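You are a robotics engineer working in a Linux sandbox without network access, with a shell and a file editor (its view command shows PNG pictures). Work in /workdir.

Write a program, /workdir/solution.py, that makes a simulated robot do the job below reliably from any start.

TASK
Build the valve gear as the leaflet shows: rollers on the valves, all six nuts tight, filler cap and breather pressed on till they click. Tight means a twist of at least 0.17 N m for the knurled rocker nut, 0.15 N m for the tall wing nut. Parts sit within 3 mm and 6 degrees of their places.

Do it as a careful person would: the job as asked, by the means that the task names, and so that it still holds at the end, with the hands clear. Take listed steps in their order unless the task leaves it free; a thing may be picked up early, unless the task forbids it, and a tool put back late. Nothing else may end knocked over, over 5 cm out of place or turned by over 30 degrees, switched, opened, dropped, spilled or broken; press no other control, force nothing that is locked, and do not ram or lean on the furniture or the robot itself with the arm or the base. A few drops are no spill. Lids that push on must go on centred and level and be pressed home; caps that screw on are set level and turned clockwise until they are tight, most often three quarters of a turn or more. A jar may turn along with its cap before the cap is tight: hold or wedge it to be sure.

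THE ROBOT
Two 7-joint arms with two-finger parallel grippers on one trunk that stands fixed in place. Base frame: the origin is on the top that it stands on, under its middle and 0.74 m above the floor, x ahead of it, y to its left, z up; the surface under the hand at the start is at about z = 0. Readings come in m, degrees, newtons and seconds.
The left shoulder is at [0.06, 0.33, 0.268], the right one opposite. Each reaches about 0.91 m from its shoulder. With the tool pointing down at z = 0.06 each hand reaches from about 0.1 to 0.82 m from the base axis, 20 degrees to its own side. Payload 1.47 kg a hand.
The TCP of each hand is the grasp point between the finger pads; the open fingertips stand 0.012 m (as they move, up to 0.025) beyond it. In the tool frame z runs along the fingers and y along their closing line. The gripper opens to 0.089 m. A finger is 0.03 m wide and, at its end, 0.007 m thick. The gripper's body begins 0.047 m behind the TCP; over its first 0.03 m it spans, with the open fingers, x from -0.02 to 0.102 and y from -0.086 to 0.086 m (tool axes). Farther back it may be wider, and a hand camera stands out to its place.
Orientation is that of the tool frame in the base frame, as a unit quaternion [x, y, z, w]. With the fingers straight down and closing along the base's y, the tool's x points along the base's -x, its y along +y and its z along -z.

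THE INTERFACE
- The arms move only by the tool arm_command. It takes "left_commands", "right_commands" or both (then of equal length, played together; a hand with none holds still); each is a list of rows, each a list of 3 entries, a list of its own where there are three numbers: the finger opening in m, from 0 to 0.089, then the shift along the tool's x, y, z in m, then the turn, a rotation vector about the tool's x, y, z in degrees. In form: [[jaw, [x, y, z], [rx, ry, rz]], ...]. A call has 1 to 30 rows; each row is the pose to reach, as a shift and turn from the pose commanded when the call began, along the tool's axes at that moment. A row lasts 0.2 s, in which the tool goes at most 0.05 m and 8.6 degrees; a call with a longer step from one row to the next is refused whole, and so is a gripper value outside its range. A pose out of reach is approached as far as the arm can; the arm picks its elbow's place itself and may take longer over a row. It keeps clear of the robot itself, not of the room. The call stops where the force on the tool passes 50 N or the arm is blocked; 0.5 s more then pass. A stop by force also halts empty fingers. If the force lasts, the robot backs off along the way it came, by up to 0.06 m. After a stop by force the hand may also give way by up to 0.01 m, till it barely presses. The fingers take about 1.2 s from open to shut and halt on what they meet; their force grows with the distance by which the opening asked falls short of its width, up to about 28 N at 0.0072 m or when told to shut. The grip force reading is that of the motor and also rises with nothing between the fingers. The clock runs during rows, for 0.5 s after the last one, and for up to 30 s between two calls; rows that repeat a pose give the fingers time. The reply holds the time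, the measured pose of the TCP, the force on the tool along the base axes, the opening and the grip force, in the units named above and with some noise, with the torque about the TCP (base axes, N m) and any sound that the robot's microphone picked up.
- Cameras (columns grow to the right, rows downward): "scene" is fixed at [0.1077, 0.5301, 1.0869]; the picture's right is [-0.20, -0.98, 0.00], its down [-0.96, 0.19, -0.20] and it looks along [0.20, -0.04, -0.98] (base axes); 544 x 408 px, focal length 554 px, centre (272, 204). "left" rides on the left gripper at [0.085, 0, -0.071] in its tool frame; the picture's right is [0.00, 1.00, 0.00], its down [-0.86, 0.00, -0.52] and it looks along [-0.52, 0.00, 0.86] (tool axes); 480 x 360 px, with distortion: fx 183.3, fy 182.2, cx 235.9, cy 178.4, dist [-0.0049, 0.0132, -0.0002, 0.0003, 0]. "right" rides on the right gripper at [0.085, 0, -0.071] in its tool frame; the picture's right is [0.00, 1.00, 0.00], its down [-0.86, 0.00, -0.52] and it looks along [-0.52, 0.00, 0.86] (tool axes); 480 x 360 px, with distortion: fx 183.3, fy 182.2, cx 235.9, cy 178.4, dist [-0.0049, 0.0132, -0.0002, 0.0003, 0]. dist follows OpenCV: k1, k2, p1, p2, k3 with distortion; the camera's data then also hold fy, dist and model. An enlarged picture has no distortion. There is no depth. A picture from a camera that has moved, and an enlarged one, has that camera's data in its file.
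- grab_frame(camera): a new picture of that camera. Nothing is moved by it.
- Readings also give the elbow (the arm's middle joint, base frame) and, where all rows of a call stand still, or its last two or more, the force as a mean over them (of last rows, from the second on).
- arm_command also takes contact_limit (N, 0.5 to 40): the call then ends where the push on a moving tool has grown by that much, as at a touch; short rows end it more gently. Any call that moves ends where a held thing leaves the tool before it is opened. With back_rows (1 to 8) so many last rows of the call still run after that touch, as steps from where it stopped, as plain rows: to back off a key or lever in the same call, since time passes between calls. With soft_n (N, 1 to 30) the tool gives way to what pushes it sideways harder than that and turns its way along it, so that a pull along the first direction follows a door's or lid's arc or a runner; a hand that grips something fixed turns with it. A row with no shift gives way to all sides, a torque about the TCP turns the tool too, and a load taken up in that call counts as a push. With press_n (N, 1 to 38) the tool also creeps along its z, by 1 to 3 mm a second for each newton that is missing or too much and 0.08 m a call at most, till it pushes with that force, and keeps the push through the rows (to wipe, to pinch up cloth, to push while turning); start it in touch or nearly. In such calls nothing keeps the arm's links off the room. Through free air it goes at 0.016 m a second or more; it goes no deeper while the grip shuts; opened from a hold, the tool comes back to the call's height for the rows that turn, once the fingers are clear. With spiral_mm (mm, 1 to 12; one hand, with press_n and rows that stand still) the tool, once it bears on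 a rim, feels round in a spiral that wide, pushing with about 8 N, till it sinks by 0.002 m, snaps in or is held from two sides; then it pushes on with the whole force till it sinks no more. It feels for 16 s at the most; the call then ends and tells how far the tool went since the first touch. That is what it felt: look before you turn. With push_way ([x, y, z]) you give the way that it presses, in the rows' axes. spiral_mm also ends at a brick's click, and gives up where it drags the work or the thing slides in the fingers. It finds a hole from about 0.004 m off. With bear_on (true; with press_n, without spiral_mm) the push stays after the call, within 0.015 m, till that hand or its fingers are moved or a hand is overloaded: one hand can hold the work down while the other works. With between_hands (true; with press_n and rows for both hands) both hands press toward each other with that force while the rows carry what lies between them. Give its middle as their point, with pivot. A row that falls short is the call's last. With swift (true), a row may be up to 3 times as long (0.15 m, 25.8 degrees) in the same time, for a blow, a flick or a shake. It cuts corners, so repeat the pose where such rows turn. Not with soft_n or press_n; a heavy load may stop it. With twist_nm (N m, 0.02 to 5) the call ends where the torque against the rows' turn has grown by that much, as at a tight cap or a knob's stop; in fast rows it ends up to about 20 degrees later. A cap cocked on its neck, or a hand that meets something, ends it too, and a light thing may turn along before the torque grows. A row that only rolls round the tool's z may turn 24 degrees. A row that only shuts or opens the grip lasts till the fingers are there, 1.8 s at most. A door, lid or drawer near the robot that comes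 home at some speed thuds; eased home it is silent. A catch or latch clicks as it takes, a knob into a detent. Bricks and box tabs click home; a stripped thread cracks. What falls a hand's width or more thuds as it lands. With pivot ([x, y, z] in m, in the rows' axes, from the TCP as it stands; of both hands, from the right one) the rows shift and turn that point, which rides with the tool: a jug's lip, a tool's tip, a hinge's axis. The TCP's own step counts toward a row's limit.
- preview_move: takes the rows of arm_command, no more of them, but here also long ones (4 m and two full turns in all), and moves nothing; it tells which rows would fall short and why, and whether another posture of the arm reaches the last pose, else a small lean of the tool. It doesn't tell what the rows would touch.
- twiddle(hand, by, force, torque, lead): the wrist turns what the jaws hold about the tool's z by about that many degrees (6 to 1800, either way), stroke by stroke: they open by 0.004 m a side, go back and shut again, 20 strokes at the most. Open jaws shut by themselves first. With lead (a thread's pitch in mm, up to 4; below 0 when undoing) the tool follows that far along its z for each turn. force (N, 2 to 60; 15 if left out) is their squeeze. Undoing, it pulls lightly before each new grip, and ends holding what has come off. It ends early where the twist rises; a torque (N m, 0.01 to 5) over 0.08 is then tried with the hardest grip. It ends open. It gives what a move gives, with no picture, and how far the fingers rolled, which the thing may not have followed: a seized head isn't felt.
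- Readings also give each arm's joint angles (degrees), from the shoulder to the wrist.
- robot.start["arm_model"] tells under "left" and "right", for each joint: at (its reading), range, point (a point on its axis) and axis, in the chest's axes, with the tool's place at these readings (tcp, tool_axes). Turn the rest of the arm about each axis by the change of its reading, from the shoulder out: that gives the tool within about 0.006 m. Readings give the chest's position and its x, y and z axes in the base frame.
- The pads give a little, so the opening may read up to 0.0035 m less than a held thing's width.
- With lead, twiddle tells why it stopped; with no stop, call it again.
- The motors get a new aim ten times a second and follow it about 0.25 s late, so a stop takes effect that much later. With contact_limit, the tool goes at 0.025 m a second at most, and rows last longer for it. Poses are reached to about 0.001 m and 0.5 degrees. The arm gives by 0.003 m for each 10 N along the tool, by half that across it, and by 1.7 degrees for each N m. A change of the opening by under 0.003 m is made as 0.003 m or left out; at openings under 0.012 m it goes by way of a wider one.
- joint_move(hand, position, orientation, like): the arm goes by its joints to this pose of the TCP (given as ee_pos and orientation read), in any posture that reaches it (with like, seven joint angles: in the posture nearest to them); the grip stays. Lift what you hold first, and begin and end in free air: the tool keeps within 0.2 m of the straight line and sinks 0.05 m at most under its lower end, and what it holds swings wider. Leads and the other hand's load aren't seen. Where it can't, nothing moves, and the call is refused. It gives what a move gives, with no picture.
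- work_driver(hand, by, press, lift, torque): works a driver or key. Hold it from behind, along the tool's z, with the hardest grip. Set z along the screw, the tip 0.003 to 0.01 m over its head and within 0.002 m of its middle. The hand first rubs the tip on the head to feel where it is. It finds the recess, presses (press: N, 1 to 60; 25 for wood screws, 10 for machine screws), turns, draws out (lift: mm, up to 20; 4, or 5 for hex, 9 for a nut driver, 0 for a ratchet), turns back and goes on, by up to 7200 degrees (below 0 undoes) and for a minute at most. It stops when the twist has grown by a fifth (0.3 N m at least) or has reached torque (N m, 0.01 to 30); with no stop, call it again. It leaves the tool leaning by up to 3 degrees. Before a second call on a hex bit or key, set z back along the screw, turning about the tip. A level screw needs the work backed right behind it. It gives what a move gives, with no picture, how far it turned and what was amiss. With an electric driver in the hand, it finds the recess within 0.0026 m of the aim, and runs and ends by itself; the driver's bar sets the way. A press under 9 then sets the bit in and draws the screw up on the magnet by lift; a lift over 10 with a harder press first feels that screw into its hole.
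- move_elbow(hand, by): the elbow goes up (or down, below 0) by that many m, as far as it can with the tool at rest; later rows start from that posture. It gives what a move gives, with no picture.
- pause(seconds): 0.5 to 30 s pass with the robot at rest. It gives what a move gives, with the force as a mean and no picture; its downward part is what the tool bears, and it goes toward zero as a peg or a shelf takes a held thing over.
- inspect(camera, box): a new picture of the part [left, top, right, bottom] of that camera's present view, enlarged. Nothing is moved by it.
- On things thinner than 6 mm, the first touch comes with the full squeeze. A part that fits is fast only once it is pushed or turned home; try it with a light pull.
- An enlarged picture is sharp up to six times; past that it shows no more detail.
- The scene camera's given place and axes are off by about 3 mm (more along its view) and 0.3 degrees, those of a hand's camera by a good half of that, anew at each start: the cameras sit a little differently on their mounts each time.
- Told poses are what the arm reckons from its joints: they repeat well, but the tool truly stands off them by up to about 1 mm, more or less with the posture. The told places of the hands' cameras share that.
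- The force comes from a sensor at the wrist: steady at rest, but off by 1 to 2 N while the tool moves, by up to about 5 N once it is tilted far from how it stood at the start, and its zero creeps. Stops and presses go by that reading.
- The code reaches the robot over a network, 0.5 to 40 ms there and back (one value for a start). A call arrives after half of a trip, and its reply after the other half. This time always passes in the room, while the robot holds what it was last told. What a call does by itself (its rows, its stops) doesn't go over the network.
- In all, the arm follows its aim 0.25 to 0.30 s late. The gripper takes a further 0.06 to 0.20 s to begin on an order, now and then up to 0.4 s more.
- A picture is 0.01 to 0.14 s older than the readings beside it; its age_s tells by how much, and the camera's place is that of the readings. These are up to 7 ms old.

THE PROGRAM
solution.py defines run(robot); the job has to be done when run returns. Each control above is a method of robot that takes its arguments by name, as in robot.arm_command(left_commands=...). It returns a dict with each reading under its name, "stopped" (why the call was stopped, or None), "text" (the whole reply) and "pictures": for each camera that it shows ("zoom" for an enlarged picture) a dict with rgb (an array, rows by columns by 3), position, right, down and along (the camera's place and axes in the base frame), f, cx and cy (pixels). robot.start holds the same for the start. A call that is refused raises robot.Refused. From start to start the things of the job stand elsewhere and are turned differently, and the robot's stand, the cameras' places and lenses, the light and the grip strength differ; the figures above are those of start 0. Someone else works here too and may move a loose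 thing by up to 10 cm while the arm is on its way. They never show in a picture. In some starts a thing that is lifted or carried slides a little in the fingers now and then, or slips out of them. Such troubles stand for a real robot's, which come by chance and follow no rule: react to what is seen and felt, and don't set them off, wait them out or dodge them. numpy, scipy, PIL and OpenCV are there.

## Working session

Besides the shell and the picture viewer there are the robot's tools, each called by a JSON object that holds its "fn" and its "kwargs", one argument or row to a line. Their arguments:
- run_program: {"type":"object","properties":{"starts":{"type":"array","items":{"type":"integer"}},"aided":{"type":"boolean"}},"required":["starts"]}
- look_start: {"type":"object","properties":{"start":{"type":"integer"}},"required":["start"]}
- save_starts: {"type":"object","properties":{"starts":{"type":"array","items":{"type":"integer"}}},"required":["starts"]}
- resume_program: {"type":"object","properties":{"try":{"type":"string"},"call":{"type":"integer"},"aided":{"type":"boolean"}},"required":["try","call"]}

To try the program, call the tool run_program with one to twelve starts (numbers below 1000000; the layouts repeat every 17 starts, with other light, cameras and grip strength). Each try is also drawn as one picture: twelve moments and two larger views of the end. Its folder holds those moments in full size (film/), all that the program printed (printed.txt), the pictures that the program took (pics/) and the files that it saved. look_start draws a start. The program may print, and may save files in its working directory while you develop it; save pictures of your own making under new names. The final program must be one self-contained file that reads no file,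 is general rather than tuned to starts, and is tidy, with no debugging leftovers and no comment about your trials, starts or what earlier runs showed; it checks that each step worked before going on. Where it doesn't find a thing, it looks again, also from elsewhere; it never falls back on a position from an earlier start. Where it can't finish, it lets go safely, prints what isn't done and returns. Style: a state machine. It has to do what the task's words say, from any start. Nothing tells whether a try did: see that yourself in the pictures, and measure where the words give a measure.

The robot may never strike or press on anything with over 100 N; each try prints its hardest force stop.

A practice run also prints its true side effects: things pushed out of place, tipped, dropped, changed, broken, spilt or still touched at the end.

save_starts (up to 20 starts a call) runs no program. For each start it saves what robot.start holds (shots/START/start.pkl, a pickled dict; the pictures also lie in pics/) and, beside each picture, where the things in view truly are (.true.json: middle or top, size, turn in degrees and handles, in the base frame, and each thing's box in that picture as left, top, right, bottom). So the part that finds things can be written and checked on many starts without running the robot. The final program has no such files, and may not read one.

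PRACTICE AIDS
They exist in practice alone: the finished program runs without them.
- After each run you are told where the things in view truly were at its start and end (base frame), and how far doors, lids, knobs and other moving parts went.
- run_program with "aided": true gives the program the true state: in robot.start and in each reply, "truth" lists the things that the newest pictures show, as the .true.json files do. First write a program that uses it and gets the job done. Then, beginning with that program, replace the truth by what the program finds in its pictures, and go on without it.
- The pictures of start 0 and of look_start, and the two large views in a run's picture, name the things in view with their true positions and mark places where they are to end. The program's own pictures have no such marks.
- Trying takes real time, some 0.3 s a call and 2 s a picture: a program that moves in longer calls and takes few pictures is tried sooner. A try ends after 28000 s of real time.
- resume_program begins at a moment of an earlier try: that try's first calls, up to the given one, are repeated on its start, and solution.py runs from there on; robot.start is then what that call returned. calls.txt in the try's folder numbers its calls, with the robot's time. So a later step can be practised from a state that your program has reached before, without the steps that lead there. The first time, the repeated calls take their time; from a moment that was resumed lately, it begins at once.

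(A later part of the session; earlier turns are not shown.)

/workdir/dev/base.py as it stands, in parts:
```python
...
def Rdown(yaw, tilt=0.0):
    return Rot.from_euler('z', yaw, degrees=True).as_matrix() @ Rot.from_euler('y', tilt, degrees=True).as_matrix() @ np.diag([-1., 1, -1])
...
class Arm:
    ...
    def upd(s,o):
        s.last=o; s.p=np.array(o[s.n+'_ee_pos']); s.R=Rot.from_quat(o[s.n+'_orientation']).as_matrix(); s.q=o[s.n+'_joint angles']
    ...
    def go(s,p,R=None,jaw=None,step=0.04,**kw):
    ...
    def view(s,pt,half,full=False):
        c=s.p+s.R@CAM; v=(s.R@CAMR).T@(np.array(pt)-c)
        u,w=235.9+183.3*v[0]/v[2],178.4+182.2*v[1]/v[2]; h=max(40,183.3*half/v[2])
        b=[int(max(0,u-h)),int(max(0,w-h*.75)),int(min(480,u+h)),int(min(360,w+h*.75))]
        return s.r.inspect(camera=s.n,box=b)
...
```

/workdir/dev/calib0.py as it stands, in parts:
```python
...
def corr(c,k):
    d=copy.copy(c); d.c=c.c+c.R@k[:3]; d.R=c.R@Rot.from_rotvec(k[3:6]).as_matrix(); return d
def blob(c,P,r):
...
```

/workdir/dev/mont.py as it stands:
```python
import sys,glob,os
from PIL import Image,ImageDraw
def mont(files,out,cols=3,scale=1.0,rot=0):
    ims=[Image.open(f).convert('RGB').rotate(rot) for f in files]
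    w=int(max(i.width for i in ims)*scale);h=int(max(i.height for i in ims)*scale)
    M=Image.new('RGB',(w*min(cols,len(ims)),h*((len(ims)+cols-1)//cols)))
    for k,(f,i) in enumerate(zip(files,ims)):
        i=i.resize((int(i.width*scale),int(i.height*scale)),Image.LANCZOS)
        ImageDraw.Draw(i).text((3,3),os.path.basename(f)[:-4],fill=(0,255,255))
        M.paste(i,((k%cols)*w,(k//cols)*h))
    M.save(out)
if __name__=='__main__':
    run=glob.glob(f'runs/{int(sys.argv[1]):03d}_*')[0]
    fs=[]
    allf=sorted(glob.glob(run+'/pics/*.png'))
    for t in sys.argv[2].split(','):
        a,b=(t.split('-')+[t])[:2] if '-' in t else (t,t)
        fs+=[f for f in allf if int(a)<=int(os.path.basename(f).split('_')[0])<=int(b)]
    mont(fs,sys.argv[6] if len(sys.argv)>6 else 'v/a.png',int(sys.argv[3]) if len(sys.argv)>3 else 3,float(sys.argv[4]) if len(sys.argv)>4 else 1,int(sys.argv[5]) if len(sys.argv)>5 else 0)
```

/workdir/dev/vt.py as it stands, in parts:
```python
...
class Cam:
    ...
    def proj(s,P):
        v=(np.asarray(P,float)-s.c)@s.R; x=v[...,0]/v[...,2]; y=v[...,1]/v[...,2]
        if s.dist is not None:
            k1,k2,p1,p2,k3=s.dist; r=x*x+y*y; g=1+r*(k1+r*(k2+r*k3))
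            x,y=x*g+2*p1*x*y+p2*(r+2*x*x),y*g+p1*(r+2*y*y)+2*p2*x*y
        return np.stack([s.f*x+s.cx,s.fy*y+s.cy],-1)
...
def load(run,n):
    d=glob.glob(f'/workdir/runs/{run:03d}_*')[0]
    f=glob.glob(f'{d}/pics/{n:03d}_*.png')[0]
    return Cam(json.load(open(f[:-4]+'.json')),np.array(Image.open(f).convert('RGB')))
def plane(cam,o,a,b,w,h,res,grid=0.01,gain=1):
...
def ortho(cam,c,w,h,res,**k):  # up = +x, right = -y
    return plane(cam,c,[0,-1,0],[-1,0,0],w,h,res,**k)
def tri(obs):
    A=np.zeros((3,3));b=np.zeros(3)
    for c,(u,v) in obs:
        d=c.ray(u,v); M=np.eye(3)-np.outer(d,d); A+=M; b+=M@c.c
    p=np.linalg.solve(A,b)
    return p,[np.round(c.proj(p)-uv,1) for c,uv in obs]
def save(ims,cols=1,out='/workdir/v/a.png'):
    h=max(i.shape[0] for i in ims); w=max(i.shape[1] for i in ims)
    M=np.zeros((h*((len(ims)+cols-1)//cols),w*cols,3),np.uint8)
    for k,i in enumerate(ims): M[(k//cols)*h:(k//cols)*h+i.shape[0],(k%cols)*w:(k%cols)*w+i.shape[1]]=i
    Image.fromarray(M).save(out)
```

```bash
cd /workdir/dev; cat > calib1.py <<'EOF'
from calib0 import *
CAMR=np.array([[0,1,0],[-0.856,0,-0.517],[-0.517,0,0.856]]).T
ns=(11,12,13,16,17,18,22,23,24,27,28,29,33,34,35,38,39,40)
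C={n:load(4,n) for n in ns}; obs=[]
for n in ns:
    for i in range(4):
        b=blob(C[n],np.array([0.316,0.031+0.04*i,0.049]),0.004)
        if b is not None: obs.append((n,i,b))
kk=lambda x:np.r_[CAMR.T@[x[0],x[1],0],x[2:5]]
def res(x):
    return np.concatenate([(corr(C[n],kk(x)).proj(np.array([x[5],x[6]+x[8]*i,x[7]]))-b)/C[n].f*170 for n,i,b in obs])
r=least_squares(res,np.r_[np.zeros(5),0.316,0.031,0.049,0.04],loss='soft_l1',f_scale=0.2,x_scale=0.001)
print(r.x,res(r.x).std()); np.save('k12.npy',kk(r.x))
EOF
python3 calib1.py; cat >> vt.py <<'EOF'
import copy
from scipy.spatial.transform import Rotation as Rot
np.set_printoptions(precision=4,suppress=True,linewidth=160)
def l12(run,n):
    c=load(run,n); k=np.load('/workdir/dev/k12.npy'); c.c=c.c+c.R@k[:3]; c.R=c.R@Rot.from_rotvec(k[3:6]).as_matrix(); return c
EOF
python3 -c "
from vt import *
c={n:l12(4,n) for n in (11,12,13,16,17,18,22,23,24,27,28,33,38,39,40,44,48,51,55,59,62)}
print('hole +y',tri([(c[11],(314,215)),(c[12],(158,326)),(c[23],(63,137)),(c[38],(120,175)),(c[33],(118,129))]))
print('valve +y',tri([(c[11],(368,125)),(c[12],(300,90)),(c[17],(263,265)),(c[23],(322,210)),(c[33],(168,226))]))
print('stud +y',tri([(c[11],(363,200)),(c[12],(290,290)),(c[16],(348,303)),(c[23],(166,274))]))
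print('end stud +y',tri([(c[12],(411,272)),(c[39],(68,302))]))
print('valve -y',tri([(c[11],(67,63)),(c[13],(94,45)),(c[18],(146,245)),(c[33],(406,87))]))
print('rod +y',tri([(c[44],(49,149)),(c[48],(66,217)),(c[51],(147,308)),(c[55],(148,315)),(c[59],(344,300)),(c[62],(342,306))]))
print('rod 2',tri([(c[44],(127,87)),(c[48],(140,183)),(c[51],(135,225)),(c[59],(264,290)),(c[62],(264,297))]))
print('cap',tri([(c[44],(233,163)),(c[48],(235,171)),(c[51],(234,170)),(c[59],(242,173)),(c[62],(243,174))]))
print('wing+y',tri([(c[44],(156,310)),(c[51],(298,322)),(c[59],(416,127)),(c[62],(398,253))]))
g={n:l12(6,n) for n in (26,31,80,85,90,94)}
print('guide',tri([(g[26],(89/.85,142/.85)),(g[31],(92/.85,172/.85))]),tri([(g[26],(304/.85,144/.85)),(g[31],(304/.85,173/.85))]))
save([ortho(c[11],[0.29,0.091,0.0505],0.24,0.12,0.0002),ortho(g[94],[0.45,0.278,0.016],0.24,0.12,0.0002)])
"
```

```text
[-0.002   0.0003 -0.0031  0.0053  0.0005  0.3159  0.0326  0.0522  0.0399] 0.1323949607022615
hole +y (array([0.3158, 0.1521, 0.0525]), [array([ 0.2, -0.3]), array([-0.6, -0.3]), array([-1.6,  0.2]), array([ 0.7, -0.2]), array([-0.7,  0.2])])
valve +y (array([0.2661, 0.1513, 0.0857]), [array([-2. ,  0.8]), array([-5.3,  0.1]), array([-3.9, -1.7]), array([-0.3, -5.5]), array([-4.2,  4.7])])
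stud +y (array([0.2911, 0.1519, 0.1084]), [array([0.9, 0.5]), array([-0.8, -2. ]), array([-0.5, -0.2]), array([-0.7,  0.3])])
end stud +y (array([0.2908, 0.1888, 0.0767]), [array([0.5, 0.5]), array([ 0.7, -0.3])])
valve -y (array([0.2659, 0.0324, 0.0854]), [array([1.2, 0.5]), array([-0.4, -1.8]), array([-1.7,  0.7]), array([ 0.2, -0.3])])
rod +y (array([ 0.3266, -0.0697,  0.0748]), [array([0. , 0.7]), array([-0.9,  1.3]), array([0.8, 0.2]), array([ 0.8, -1.1]), array([-1. ,  2.1]), array([-0.4, -0.7])])
rod 2 (array([ 0.3272, -0.1095,  0.0743]), [array([-0.3, -0.8]), array([0. , 0.3]), array([-0.1,  0.7]), array([-0.1, -0.5]), array([-0.3, -0.3])])
cap (array([ 0.283 , -0.1284,  0.0374]), [array([0.3, 2.5]), array([-0.3, -0.5]), array([0.6, 0.9]), array([-0.7,  2.1]), array([-1.3, -0.1])])
wing+y (array([ 0.2544, -0.0737,  0.0977]), [array([0.6, 2.3]), array([ 1. , -0.3]), array([0.4, 4.9]), array([-2.4, -1.4])])
guide (array([0.4265, 0.1454, 0.0116]), [array([-0.5, -0. ]), array([ 0.5, -0. ])]) (array([0.3962, 0.1193, 0.0119]), [array([ 0.5, -0. ]), array([-0.5, -0. ])])
```

View /workdir/v/a.png

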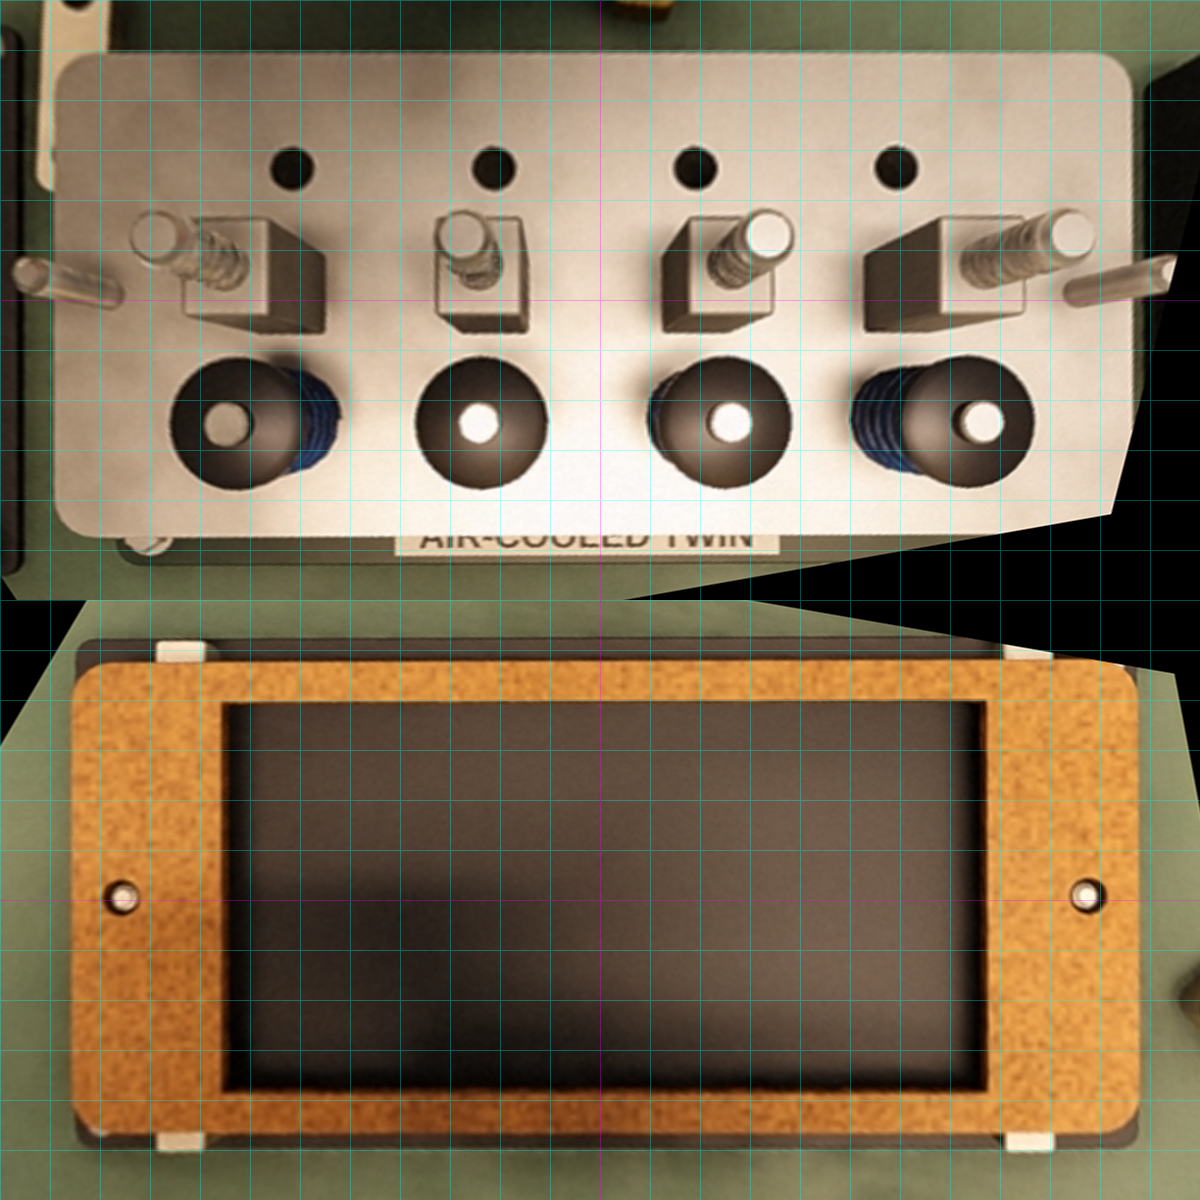

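```bash
cd /workdir/dev; python3 -c "
from vt import *
g={n:l12(6,n) for n in (6,26,31,36,41,46,50,55,60,65,70,75,99,104)}
f=lambda x,y:(x/.85,y/.85)
print('neck',tri([(g[60],f(203,146)),(g[65],f(203,192)),(g[70],f(203,187)),(g[75],f(202,146))]))
print('spigot',tri([(g[60],f(204,33)),(g[65],f(124,158)),(g[70],f(265,127)),(g[75],f(287,145))]))
print('corner',tri([(g[65],f(342,158)),(g[70],f(84,192)),(g[75],f(61,58))]))
print('corner',tri([(g[65],f(69,173)),(g[70],f(341,129)),(g[75],f(316,210))]))
print('hole',tri([(g[65],f(84,71)),(g[70],f(298,32))]))
print('breather',tri([(g[36],f(143,57)),(g[41],f(145,145)),(g[46],f(133,215))]))
print('nut',tri([(g[50],f(190,138)),(g[55],f(195,172))]))
a=np.radians(-103); A=[np.cos(a),np.sin(a),0]; B=[np.sin(a),-np.cos(a),0]
save([plane(g[75],[0.432,-0.112,0.0695],A,B,0.24,0.12,0.0003),plane(g[65],[0.432,-0.112,0.005],A,B,0.24,0.12,0.0003),ortho(g[104],[0.29,0.30,0.0055],0.24,0.16,0.0003),ortho(l12(4,59),[0.28,-0.129,0.021],0.24,0.16,0.0003,gain=1.5)],2)
"
```

```text
neck (array([ 0.433 , -0.1121,  0.0845]), [array([0.5, 0.4]), array([-0.2,  0.3]), array([-0.4, -0.4]), array([0.3, 0.2])])
spigot (array([ 0.4211, -0.1624,  0.0755]), [array([-0.1,  0.3]), array([-0.9, -0.9]), array([-1.5,  0.9]), array([0.6, 0.3])])
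corner (array([0.4871, 0.0039, 0.0029]), [array([-28.9,  16. ]), array([  5.2, -14.2]), array([-25.4,  44.3])])
corner (array([ 0.3948, -0.1816,  0.102 ]), [array([  8. , -21.5]), array([-6.5, 28.1]), array([ 24.5, -21.2])])
hole (array([ 0.4102, -0.2053,  0.0068]), [array([-0.7, -0.3]), array([-0.7,  0.4])])
breather (array([ 0.1148, -0.0439,  0.033 ]), [array([-0.2,  3.2]), array([ 1.3, -0.6]), array([-1.9,  0.9])])
nut (array([0.1573, 0.1317, 0.0166]), [array([-0.1,  0.2]), array([ 0.2, -0. ])])
```

View /workdir/v/a.png

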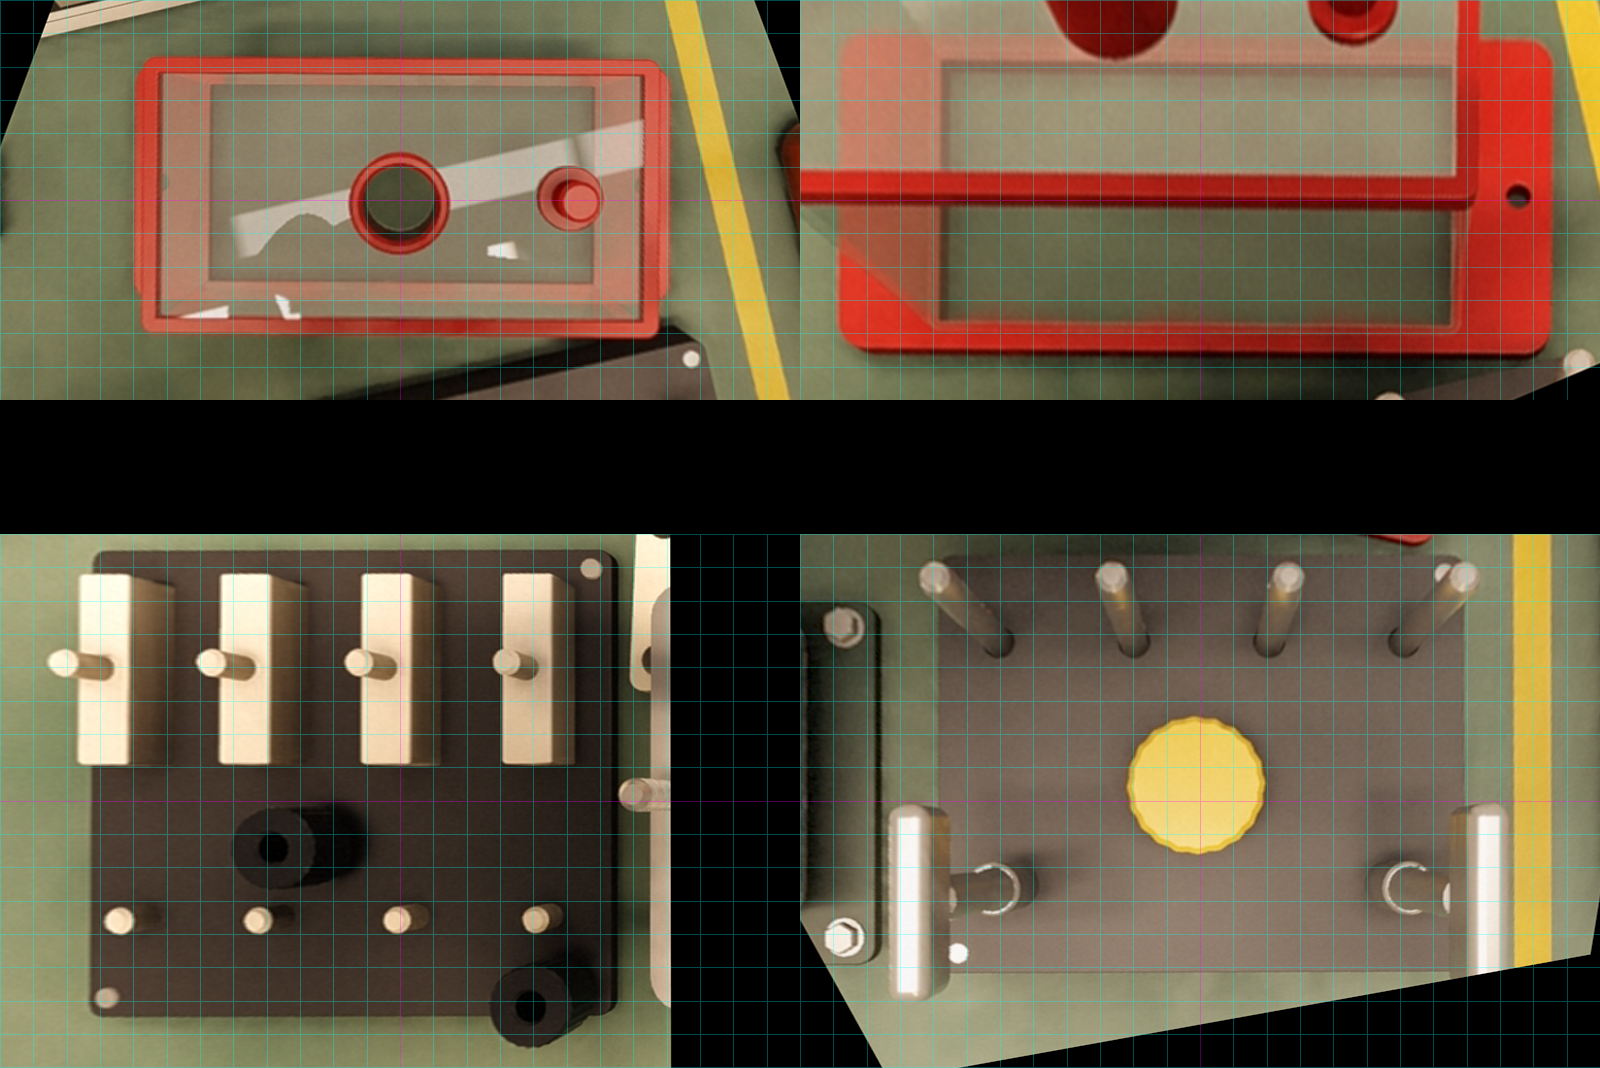

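```bash
cd /workdir; python3 -c "
import pickle,numpy as np
from scipy.spatial.transform import Rotation as Rot
np.set_printoptions(precision=4,suppress=True,linewidth=160)
for s in range(17):
    d=pickle.load(open(f'shots/{s}/start.pkl','rb'))
    p=d['pictures']['left']; R=Rot.from_quat(d['left_orientation']).as_matrix()
    print(s,R.T@(p['position']-np.array(d['left_ee_pos'])),R.T@p['along'],p['f'],p['fy'],p['cx'],p['cy'],p['dist'],p['rgb'].shape,d['pictures']['scene']['rgb'].shape, p['rgb'].mean((0,1)).round())
from PIL import Image
ims=[Image.open(f'shots/{i}/pics/000_left.png') for i in range(17)]
M=Image.new('RGB',(400*4,300*4))
for i,im in enumerate(ims[1:]): M.paste(im.resize((400,300)),((i%4)*400,(i//4)*300))
M.save('v/a.png')
"
```

```text
0 [ 0.0847 -0.0015 -0.0709] [-0.5161  0.0022  0.8565] 183.3 182.2 235.9 178.4 [-0.0049  0.0132 -0.0002  0.0003  0.    ] (360, 480, 3) (408, 544, 3) [126. 112.  87.]
1 [ 0.0847  0.0012 -0.0711] [-0.5175 -0.0009  0.8557] 183.3 182.2 235.9 178.4 [-0.0049  0.0132 -0.0002  0.0003  0.    ] (360, 480, 3) (408, 544, 3) [112.  97.  74.]
2 [ 0.0858  0.0006 -0.071 ] [-0.5161 -0.0005  0.8565] 183.3 182.2 235.9 178.4 [-0.0049  0.0132 -0.0002  0.0003  0.    ] (360, 480, 3) (408, 544, 3) [121. 103.  82.]
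3 [ 0.0845 -0.0014 -0.0709] [-0.518  -0.0011  0.8553] 183.3 182.2 235.9 178.4 [-0.0049  0.0132 -0.0002  0.0003  0.    ] (360, 480, 3) (408, 544, 3) [121. 105.  83.]
4 [ 0.0863  0.0008 -0.0707] [-0.5192 -0.0001  0.8546] 183.3 182.2 235.9 178.4 [-0.0049  0.0132 -0.0002  0.0003  0.    ] (360, 480, 3) (408, 544, 3) [154. 135. 111.]
5 [ 0.0861 -0.0004 -0.0712] [-0.5174 -0.0005  0.8557] 183.3 182.2 235.9 178.4 [-0.0049  0.0132 -0.0002  0.0003  0.    ] (360, 480, 3) (408, 544, 3) [154. 126.  94.]
6 [ 0.0859 -0.0011 -0.0709] [-0.5164 -0.0008  0.8563] 183.3 182.2 235.9 178.4 [-0.0049  0.0132 -0.0002  0.0003  0.    ] (360, 480, 3) (408, 544, 3) [114.  99.  79.]
7 [ 0.0841 -0.0007 -0.071 ] [-0.5178  0.0019  0.8555] 183.3 182.2 235.9 178.4 [-0.0049  0.0132 -0.0002  0.0003  0.    ] (360, 480, 3) (408, 544, 3) [137. 124.  99.]
8 [ 0.0863  0.0002 -0.0713] [-0.5169 -0.0012  0.856 ] 183.3 182.2 235.9 178.4 [-0.0049  0.0132 -0.0002  0.0003  0.    ] (360, 480, 3) (408, 544, 3) [129. 112.  91.]
9 [ 0.0861 -0.0011 -0.0712] [-0.5166  0.0013  0.8562] 183.3 182.2 235.9 178.4 [-0.0049  0.0132 -0.0002  0.0003  0.    ] (360, 480, 3) (408, 544, 3) [127. 113.  89.]
10 [ 0.0842 -0.0013 -0.0713] [-0.5169  0.001   0.856 ] 183.3 182.2 235.9 178.4 [-0.0049  0.0132 -0.0002  0.0003  0.    ] (360, 480, 3) (408, 544, 3) [130. 118. 100.]
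11 [ 0.0838  0.0003 -0.0711] [-0.5154  0.0018  0.857 ] 183.3 182.2 235.9 178.4 [-0.0049  0.0132 -0.0002  0.0003  0.    ] (360, 480, 3) (408, 544, 3) [119. 105.  84.]
12 [ 0.0836  0.0001 -0.0711] [-0.5158 -0.0006  0.8568] 183.3 182.2 235.9 178.4 [-0.0049  0.0132 -0.0002  0.0003  0.    ] (360, 480, 3) (408, 544, 3) [129. 111.  88.]
13 [ 0.0858  0.0014 -0.0712] [-0.518  -0.0009  0.8553] 183.3 182.2 235.9 178.4 [-0.0049  0.0132 -0.0002  0.0003  0.    ] (360, 480, 3) (408, 544, 3) [135. 119.  94.]
14 [ 0.0848  0.0009 -0.071 ] [-0.517  0.001  0.856] 183.3 182.2 235.9 178.4 [-0.0049  0.0132 -0.0002  0.0003  0.    ] (360, 480, 3) (408, 544, 3) [138. 129. 104.]
15 [ 0.0848 -0.0009 -0.0709] [-0.5168 -0.0012  0.8561] 183.3 182.2 235.9 178.4 [-0.0049  0.0132 -0.0002  0.0003  0.    ] (360, 480, 3) (408, 544, 3) [140. 121.  94.]
16 [ 0.0842 -0.0002 -0.0708] [-0.5178 -0.0005  0.8554] 183.3 182.2 235.9 178.4 [-0.0049  0.0132 -0.0002  0.0003  0.    ] (360, 480, 3) (408, 544, 3) [149. 129. 102.]
```

View /workdir/v/a.png

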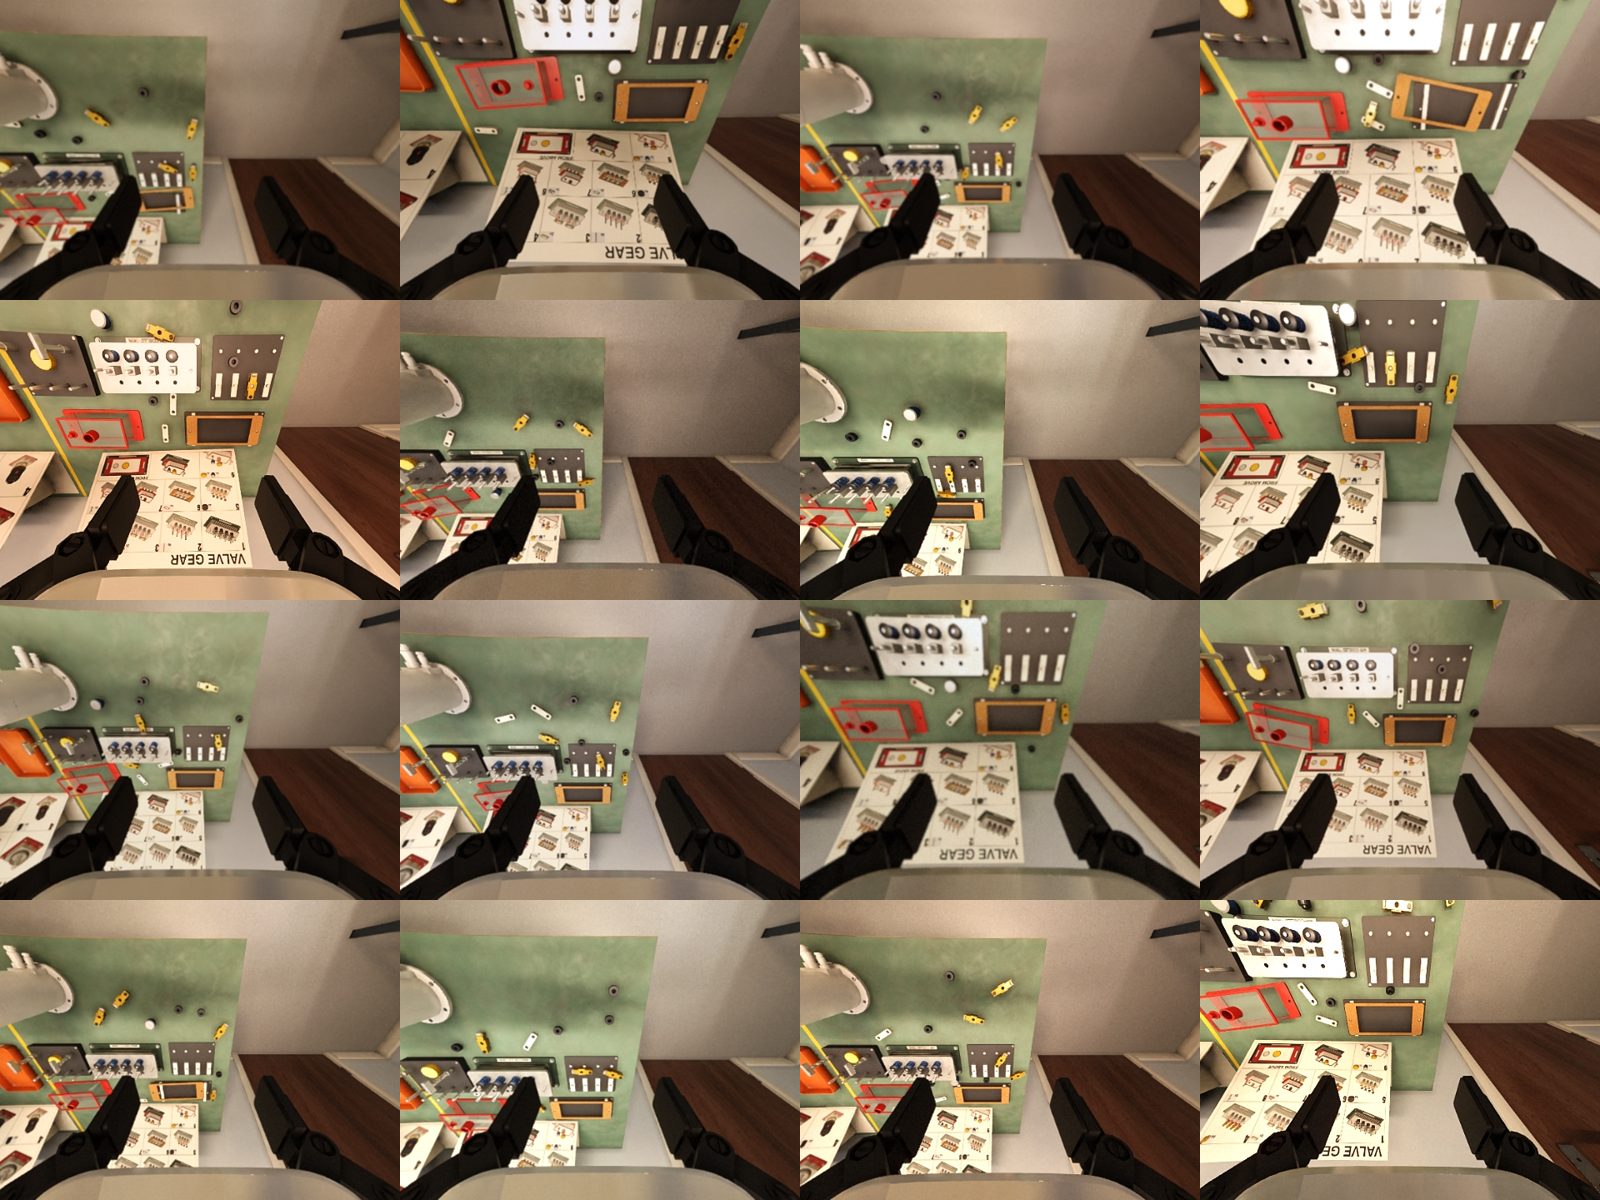

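```bash
cd /workdir; cat >> dev/base.py <<'EOF'
def _jm(s,p,yaw,R=None):
    by=0.33 if s.n=='left' else -0.33; sg=-1 if s.n=='left' else 1
    az=np.degrees(np.arctan2(p[1]-by,p[0]-0.06)); j7=(yaw-az)%360-180
    R=Rdown(yaw) if R is None else R
    o=s.r.joint_move(hand=s.n,position=list(p),orientation=Rot.from_matrix(R).as_quat().tolist(),like=[sg*az,0,0,120,0,70,-sg*j7]); s.upd(o); return o
Arm.jm=_jm
def _grip(s,w):
    o=s.r.arm_command(**{s.n+'_commands':[[w,[0,0,0],[0,0,0]]]*2}); s.jaw=w; s.upd(o); return o
Arm.grip=_grip
def _hop(s,p,yaw,z=0.22):
    if s.p[2]<z-0.01: s.go([*s.p[:2],z],step=0.03)
    s.jm([p[0],p[1],z],yaw); return s.go(p,Rdown(yaw),step=0.03)
Arm.hop=_hop
def say(tag,o,n='left'):
    print(tag,'t',o['t'],o[n+'_ee_pos'],'F',o[n+'_wrist_force'],'T',o[n+'_torque'],'w',o[n+'_width'],o[n+'_grip_force'],o['stopped'],
      [l for l in o['text'].split('\n') if not l.startswith(('left_','right_','chest','t:','left joints'))])
def pic(): return sorted(os.listdir('pics'))[-1][:3]
EOF
cat > solution.py <<'EOF'
import sys; sys.path.insert(0,'/workdir/dev')
from base import *
def run(robot):
    L=Arm(robot,'left'); Rr=Arm(robot,'right')
    Rr.go([0.3,-0.4,0.35])
    RS=np.array([[0,-0.517,-0.856],[-1,0,0],[0,0.856,-0.517]]).T; RS=Rot.from_matrix(RS).as_matrix()
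    Rr.jm([0.3,-0.27,0.30],-90,RS); print(Rr.p,Rr.q)
    S=np.array([0.3,-0.15,0.264])
    def show(tag,half=0.04,dz=0,yaws=(90,180)):
        for yaw in yaws:
            L.hop(S+[0,0,dz],yaw,0.264+dz); Rr.view(S,half); print(tag,yaw,pic(),L.p,L.last['left_width'])
    L.hop(S,90,0.264)
    for w in (0.089,0.04,0.01):
        say('w',L.grip(w)); Rr.view(S+[0,0,0.04],0.11); print(pic())
    L.hop(S,180,0.264); Rr.view(S+[0,0,0.04],0.14)
    def take(tag,p,yaw,w):
        L.grip(w); L.hop(np.array(p)+[0,0,0.03],yaw); say(tag,L.go(p,step=0.01,contact_limit=8)); say(tag,L.grip(0.0)); L.view(L.p+[0,0,-0.01],0.035); print(pic())
        L.go(L.p+[0,0,0.04],step=0.01)
    def back(p,yaw,w):
        L.hop(np.array(p)+[0,0,0.04],yaw); say('back',L.go(p,step=0.01,contact_limit=8)); L.grip(w)
    for tag,p,yaw,w,dz in (('rocker',[0.167,0.03,0.024],100,0.045,0.01),('nut',[0.157,0.132,0.024],90,0.045,0.01),('breather',[0.1148,-0.0439,0.036],90,0.05,0.015),('cap',[0.283,-0.1284,0.043],180,0.055,0.01),('wing',[0.2544,-0.0737,0.104],180,0.03,0.055)):
        take(tag,p,yaw,w); show(tag,0.04 if tag!='wing' else 0.07,dz)
        L.go(S+[0,0,dz+0.03],Rdown(180,0)); L.jm(S+[0,0.03,0.02],90,Rdown(90,50)); Rr.view(L.p,0.05); L.jm(S+[0,0.03,0.02],90)
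        back(p,yaw,w)
    L.go([*L.p[:2],0.25])
EOF
```

```text
(no output)
```

{"fn": "run_program", "kwargs": {
  "starts": [12]
}}

```text
start 12: the program ran to its end; ended at 190 s after 128 calls; force stops 0; side effects: twin filler is still touched; picture: runs/007_start12/film.png
truly, at the start (base frame, m): pushrod middle [0.326, -0.069, 0.039], turned -90.0 degrees; rocker arm middle [0.137, 0.404, 0.01], turned 125.0 degrees; pushrod middle [0.326, -0.109, 0.039], turned -90.0 degrees; rocker arm middle [0.102, 0.215, 0.01], turned 28.0 degrees; pushrod middle [0.326, -0.149, 0.039], turned -90.0 degrees; rocker arm middle [0.395, 0.076, 0.01], turned 84.0 degrees; pushrod middle [0.326, -0.189, 0.039], turned -90.0 degrees; rocker arm middle [0.167, 0.03, 0.01], turned -170.0 degrees; pushrod guide middle [0.41, 0.132, 0.005], turned -139.0 degrees; pushrod guide middle [0.35, 0.219, 0.005], turned 178.0 degrees; cork gasket middle [0.45, 0.278, 0.014], turned -90.0 degrees; clear rocker cover middle [0.432, -0.112, 0.043], turned -103.0 degrees; knurled rocker nut middle [0.233, 0.25, 0.012], turned -146.0 degrees; knurled rocker nut middle [0.392, 0.436, 0.008], turned -180.0 degrees; knurled rocker nut middle [0.276, 0.321, 0.012], turned -43.0 degrees; knurled rocker nut middle [0.157, 0.132, 0.008], turned -108.0 degrees
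truly, at the end (base frame, m): pushrod middle [0.326, -0.069, 0.039], turned -90.0 degrees; rocker arm middle [0.137, 0.404, 0.01], turned 125.0 degrees; pushrod middle [0.326, -0.109, 0.039], turned -90.0 degrees; rocker arm middle [0.102, 0.215, 0.01], turned 28.0 degrees; pushrod middle [0.326, -0.149, 0.039], turned -90.0 degrees; rocker arm middle [0.395, 0.076, 0.01], turned 84.0 degrees; pushrod middle [0.326, -0.189, 0.039], turned -90.0 degrees; rocker arm middle [0.167, 0.031, 0.01], turned -170.0 degrees; pushrod guide middle [0.41, 0.132, 0.005], turned -139.0 degrees; pushrod guide middle [0.35, 0.219, 0.005], turned 178.0 degrees; cork gasket middle [0.45, 0.278, 0.014], turned -90.0 degrees; clear rocker cover middle [0.432, -0.112, 0.043], turned -103.0 degrees; knurled rocker nut middle [0.233, 0.25, 0.012], turned -146.0 degrees; knurled rocker nut middle [0.392, 0.436, 0.008], turned -180.0 degrees; knurled rocker nut middle [0.276, 0.321, 0.012], turned -43.0 degrees; knurled rocker nut middle [0.157, 0.131, 0.008], turned -107.0 degrees
TOP [0.2544, -0.0737, 0.104] t: 164.1
left_ee_pos: [0.2546, -0.0745, 0.1257]
left_orientation: [1.0, -0.001, 0.001, 0.002]
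left_wrist_force: [0.0, 0.3, 0.9]
left_torque: [-0.01, -0.05, -0.01]
left_width: 0.0374
left_grip_force: 21.8
left_joint angles: [62.2, 4.0, 2.1, 130.4, -0.2, 45.3, 64.3]
left_elbow: [0.092, 0.2648, 0.557]
right_ee_pos: [0.3001, -0.2695, 0.3003]
right_orientation: [0.616, -0.615, -0.347, -0.348]
right_wrist_force: [0.1, 1.1, 0.1]
right_torque: [-0.1, 0.0, -0.01]
right_width: 0.0889
right_grip_force: 0.1
right_joint angles: [-49.5, -35.3, 11.7, 148.0, 49.2, 109.4, 45.6]
right_elbow: [-0.014, -0.2258, 0.5368]
left joints allow a turn about the tool's z of: [240.0, -110.0]
chest position: [0.0001, -0.0
wing t 164.1 [0.2546, -0.0745, 0.1257] F [0.0, 0.3, 0.9] T [-0.01, -0.05, -0.01] w 0.0374 21.8 stopped in row 3 (left hand): the force on the tool changed by as much as was asked; the commanded pose now lies on the row's line, as far along as the tool got ["stopped in row 3 (left hand): the force on the tool changed by as much as was asked; the commanded pose now lies on the row's line, as far along as the tool got"]
wing t 165.0 [0.2542, -0.0735, 0.1257] F [0.0, -0.1, 0.6] T [-0.01, -0.04, 0.0] w 0.0374 27.3 None []
136
wing 90 142 [ 0.2996 -0.1495  0.3187] 0.0374
wing 180 145 [ 0.3001 -0.15    0.3188] 0.0374
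STOP [0.2544, -0.0737, 0.104] t: 187.5
left_ee_pos: [0.2552, -0.0746, 0.1258]
left_orientation: [1.0, 0.003, 0.001, 0.004]
left_wrist_force: [0.3, -0.3, 1.1]
left_torque: [0.01, -0.02, -0.01]
left_width: 0.0374
left_grip_force: 27.3
left_joint angles: [61.4, 4.0, 2.9, 130.5, -0.1, 45.1, 64.5]
left_elbow: [0.093, 0.265, 0.5571]
right_ee_pos: [0.3001, -0.2695, 0.3003]
right_orientation: [0.616, -0.615, -0.347, -0.348]
right_wrist_force: [-0.3, 1.1, 0.3]
right_torque: [-0.12, -0.03, -0.05]
right_width: 0.0889
right_grip_force: 0.0
right_joint angles: [-49.5, -35.3, 11.7, 148.0, 49.2, 109.4, 45.6]
right_elbow: [-0.015, -0.226, 0.5368]
left joints allow a turn about the tool's z of: [240.0, -110.0]
chest position: [0.0001, -0
back t 187.5 [0.2552, -0.0746, 0.1258] F [0.3, -0.3, 1.1] T [0.01, -0.02, -0.01] w 0.0374 27.3 stopped in row 4 (left hand): the force on the tool changed by as much as was asked; the commanded pose now lies on the row's line, as far along as the tool got ["stopped in row 4 (left hand): the force on the tool changed by as much as was asked; the commanded pose now lies on the row's line, as far along as the tool got"]
```

```bash
cd /workdir; grep -E '^(w |rocker|nut|breather|cap|back|[0-9]+$)' runs/007_start12/printed.txt | cut -c1-190; python3 dev/mont.py 7 1-60 4 0.85 180; python3 dev/mont.py 7 61-130 4 0.85 180 v/b.png
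```

```text
w t 12.1 [0.2997, -0.1494, 0.2643] F [0.2, 0.0, 0.2] T [0.0, 0.02, -0.01] w 0.0889 0.0 None []
007
w t 13.8 [0.2996, -0.1495, 0.2642] F [0.1, -0.1, 0.0] T [0.01, 0.01, 0.0] w 0.0403 0.0 None []
010
w t 15.4 [0.2996, -0.1495, 0.2642] F [0.0, 0.0, -0.1] T [0.0, 0.0, 0.0] w 0.0104 0.0 None []
012
rocker t 26.4 [0.1666, 0.0299, 0.0245] F [0.1, -0.1, 0.2] T [0.01, 0.0, 0.0] w 0.0454 0.2 None []
rocker t 27.9 [0.1675, 0.0296, 0.0253] F [-0.7, 0.7, 3.4] T [0.03, 0.03, -0.01] w 0.0209 27.5 None []
023
rocker 90 029 [ 0.3002 -0.1505  0.2746] 0.0209
rocker 180 033 [ 0.3003 -0.1499  0.2744] 0.0209
back t 51.6 [0.1669, 0.0306, 0.0255] F [0.1, -0.2, 0.4] T [0.0, 0.0, 0.0] w 0.0209 28.2 stopped in row 6 (left hand): the force on the tool changed by as much as was asked; the commanded pos
nut t 61.1 [0.1574, 0.1322, 0.0243] F [-0.1, 0.1, 0.0] T [0.0, -0.01, 0.0] w 0.0446 0.0 None []
nut t 62.6 [0.1572, 0.1318, 0.0253] F [-0.7, 0.4, 3.2] T [0.0, 0.0, 0.0] w 0.0223 28.1 None []
052
nut 90 058 [ 0.2998 -0.1504  0.2744] 0.0223
nut 180 062 [ 0.3001 -0.1502  0.2747] 0.0223
back t 85.3 [0.157, 0.1312, 0.0252] F [0.0, 0.4, 3.2] T [0.0, 0.01, -0.01] w 0.0223 28.0 None []
breather t 95.6 [0.1147, -0.0441, 0.0364] F [0.1, -0.2, 0.2] T [0.03, 0.02, 0.0] w 0.0504 0.2 None []
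breather t 97.3 [0.1148, -0.0441, 0.0366] F [-0.1, -0.1, 0.7] T [0.03, -0.01, 0.0] w 0.0248 28.1 None []
081
breather 90 087 [ 0.2998 -0.1503  0.2787] 0.0248
breather 180 091 [ 0.3008 -0.1507  0.2793] 0.0248
back t 118.9 [0.1149, -0.0444, 0.0365] F [0.0, 0.1, -0.1] T [-0.02, 0.0, 0.0] w 0.0248 28.2 None []
cap t 129.6 [0.2833, -0.1291, 0.0442] F [-0.1, 0.7, 2.7] T [-0.06, 0.06, -0.02] w 0.0547 0.1 None []
cap t 131.1 [0.2835, -0.1296, 0.0464] F [-0.7, 1.1, 6.2] T [0.08, 0.03, 0.0] w 0.0374 28.3 None []
109
cap 90 115 [ 0.2997 -0.1497  0.2741] 0.0374
cap 180 118 [ 0.2999 -0.1502  0.274 ] 0.0374
back t 155.0 [0.2833, -0.1293, 0.0465] F [0.0, 0.2, 0.8] T [0.0, 0.01, 0.0] w 0.0374 27.5 stopped in row 6 (left hand): the force on the tool changed by as much as was asked; the commanded p
136
back t 187.5 [0.2552, -0.0746, 0.1258] F [0.3, -0.3, 1.1] T [0.01, -0.02, -0.01] w 0.0374 27.3 stopped in row 4 (left hand): the force on the tool changed by as much as was asked; the comman
```

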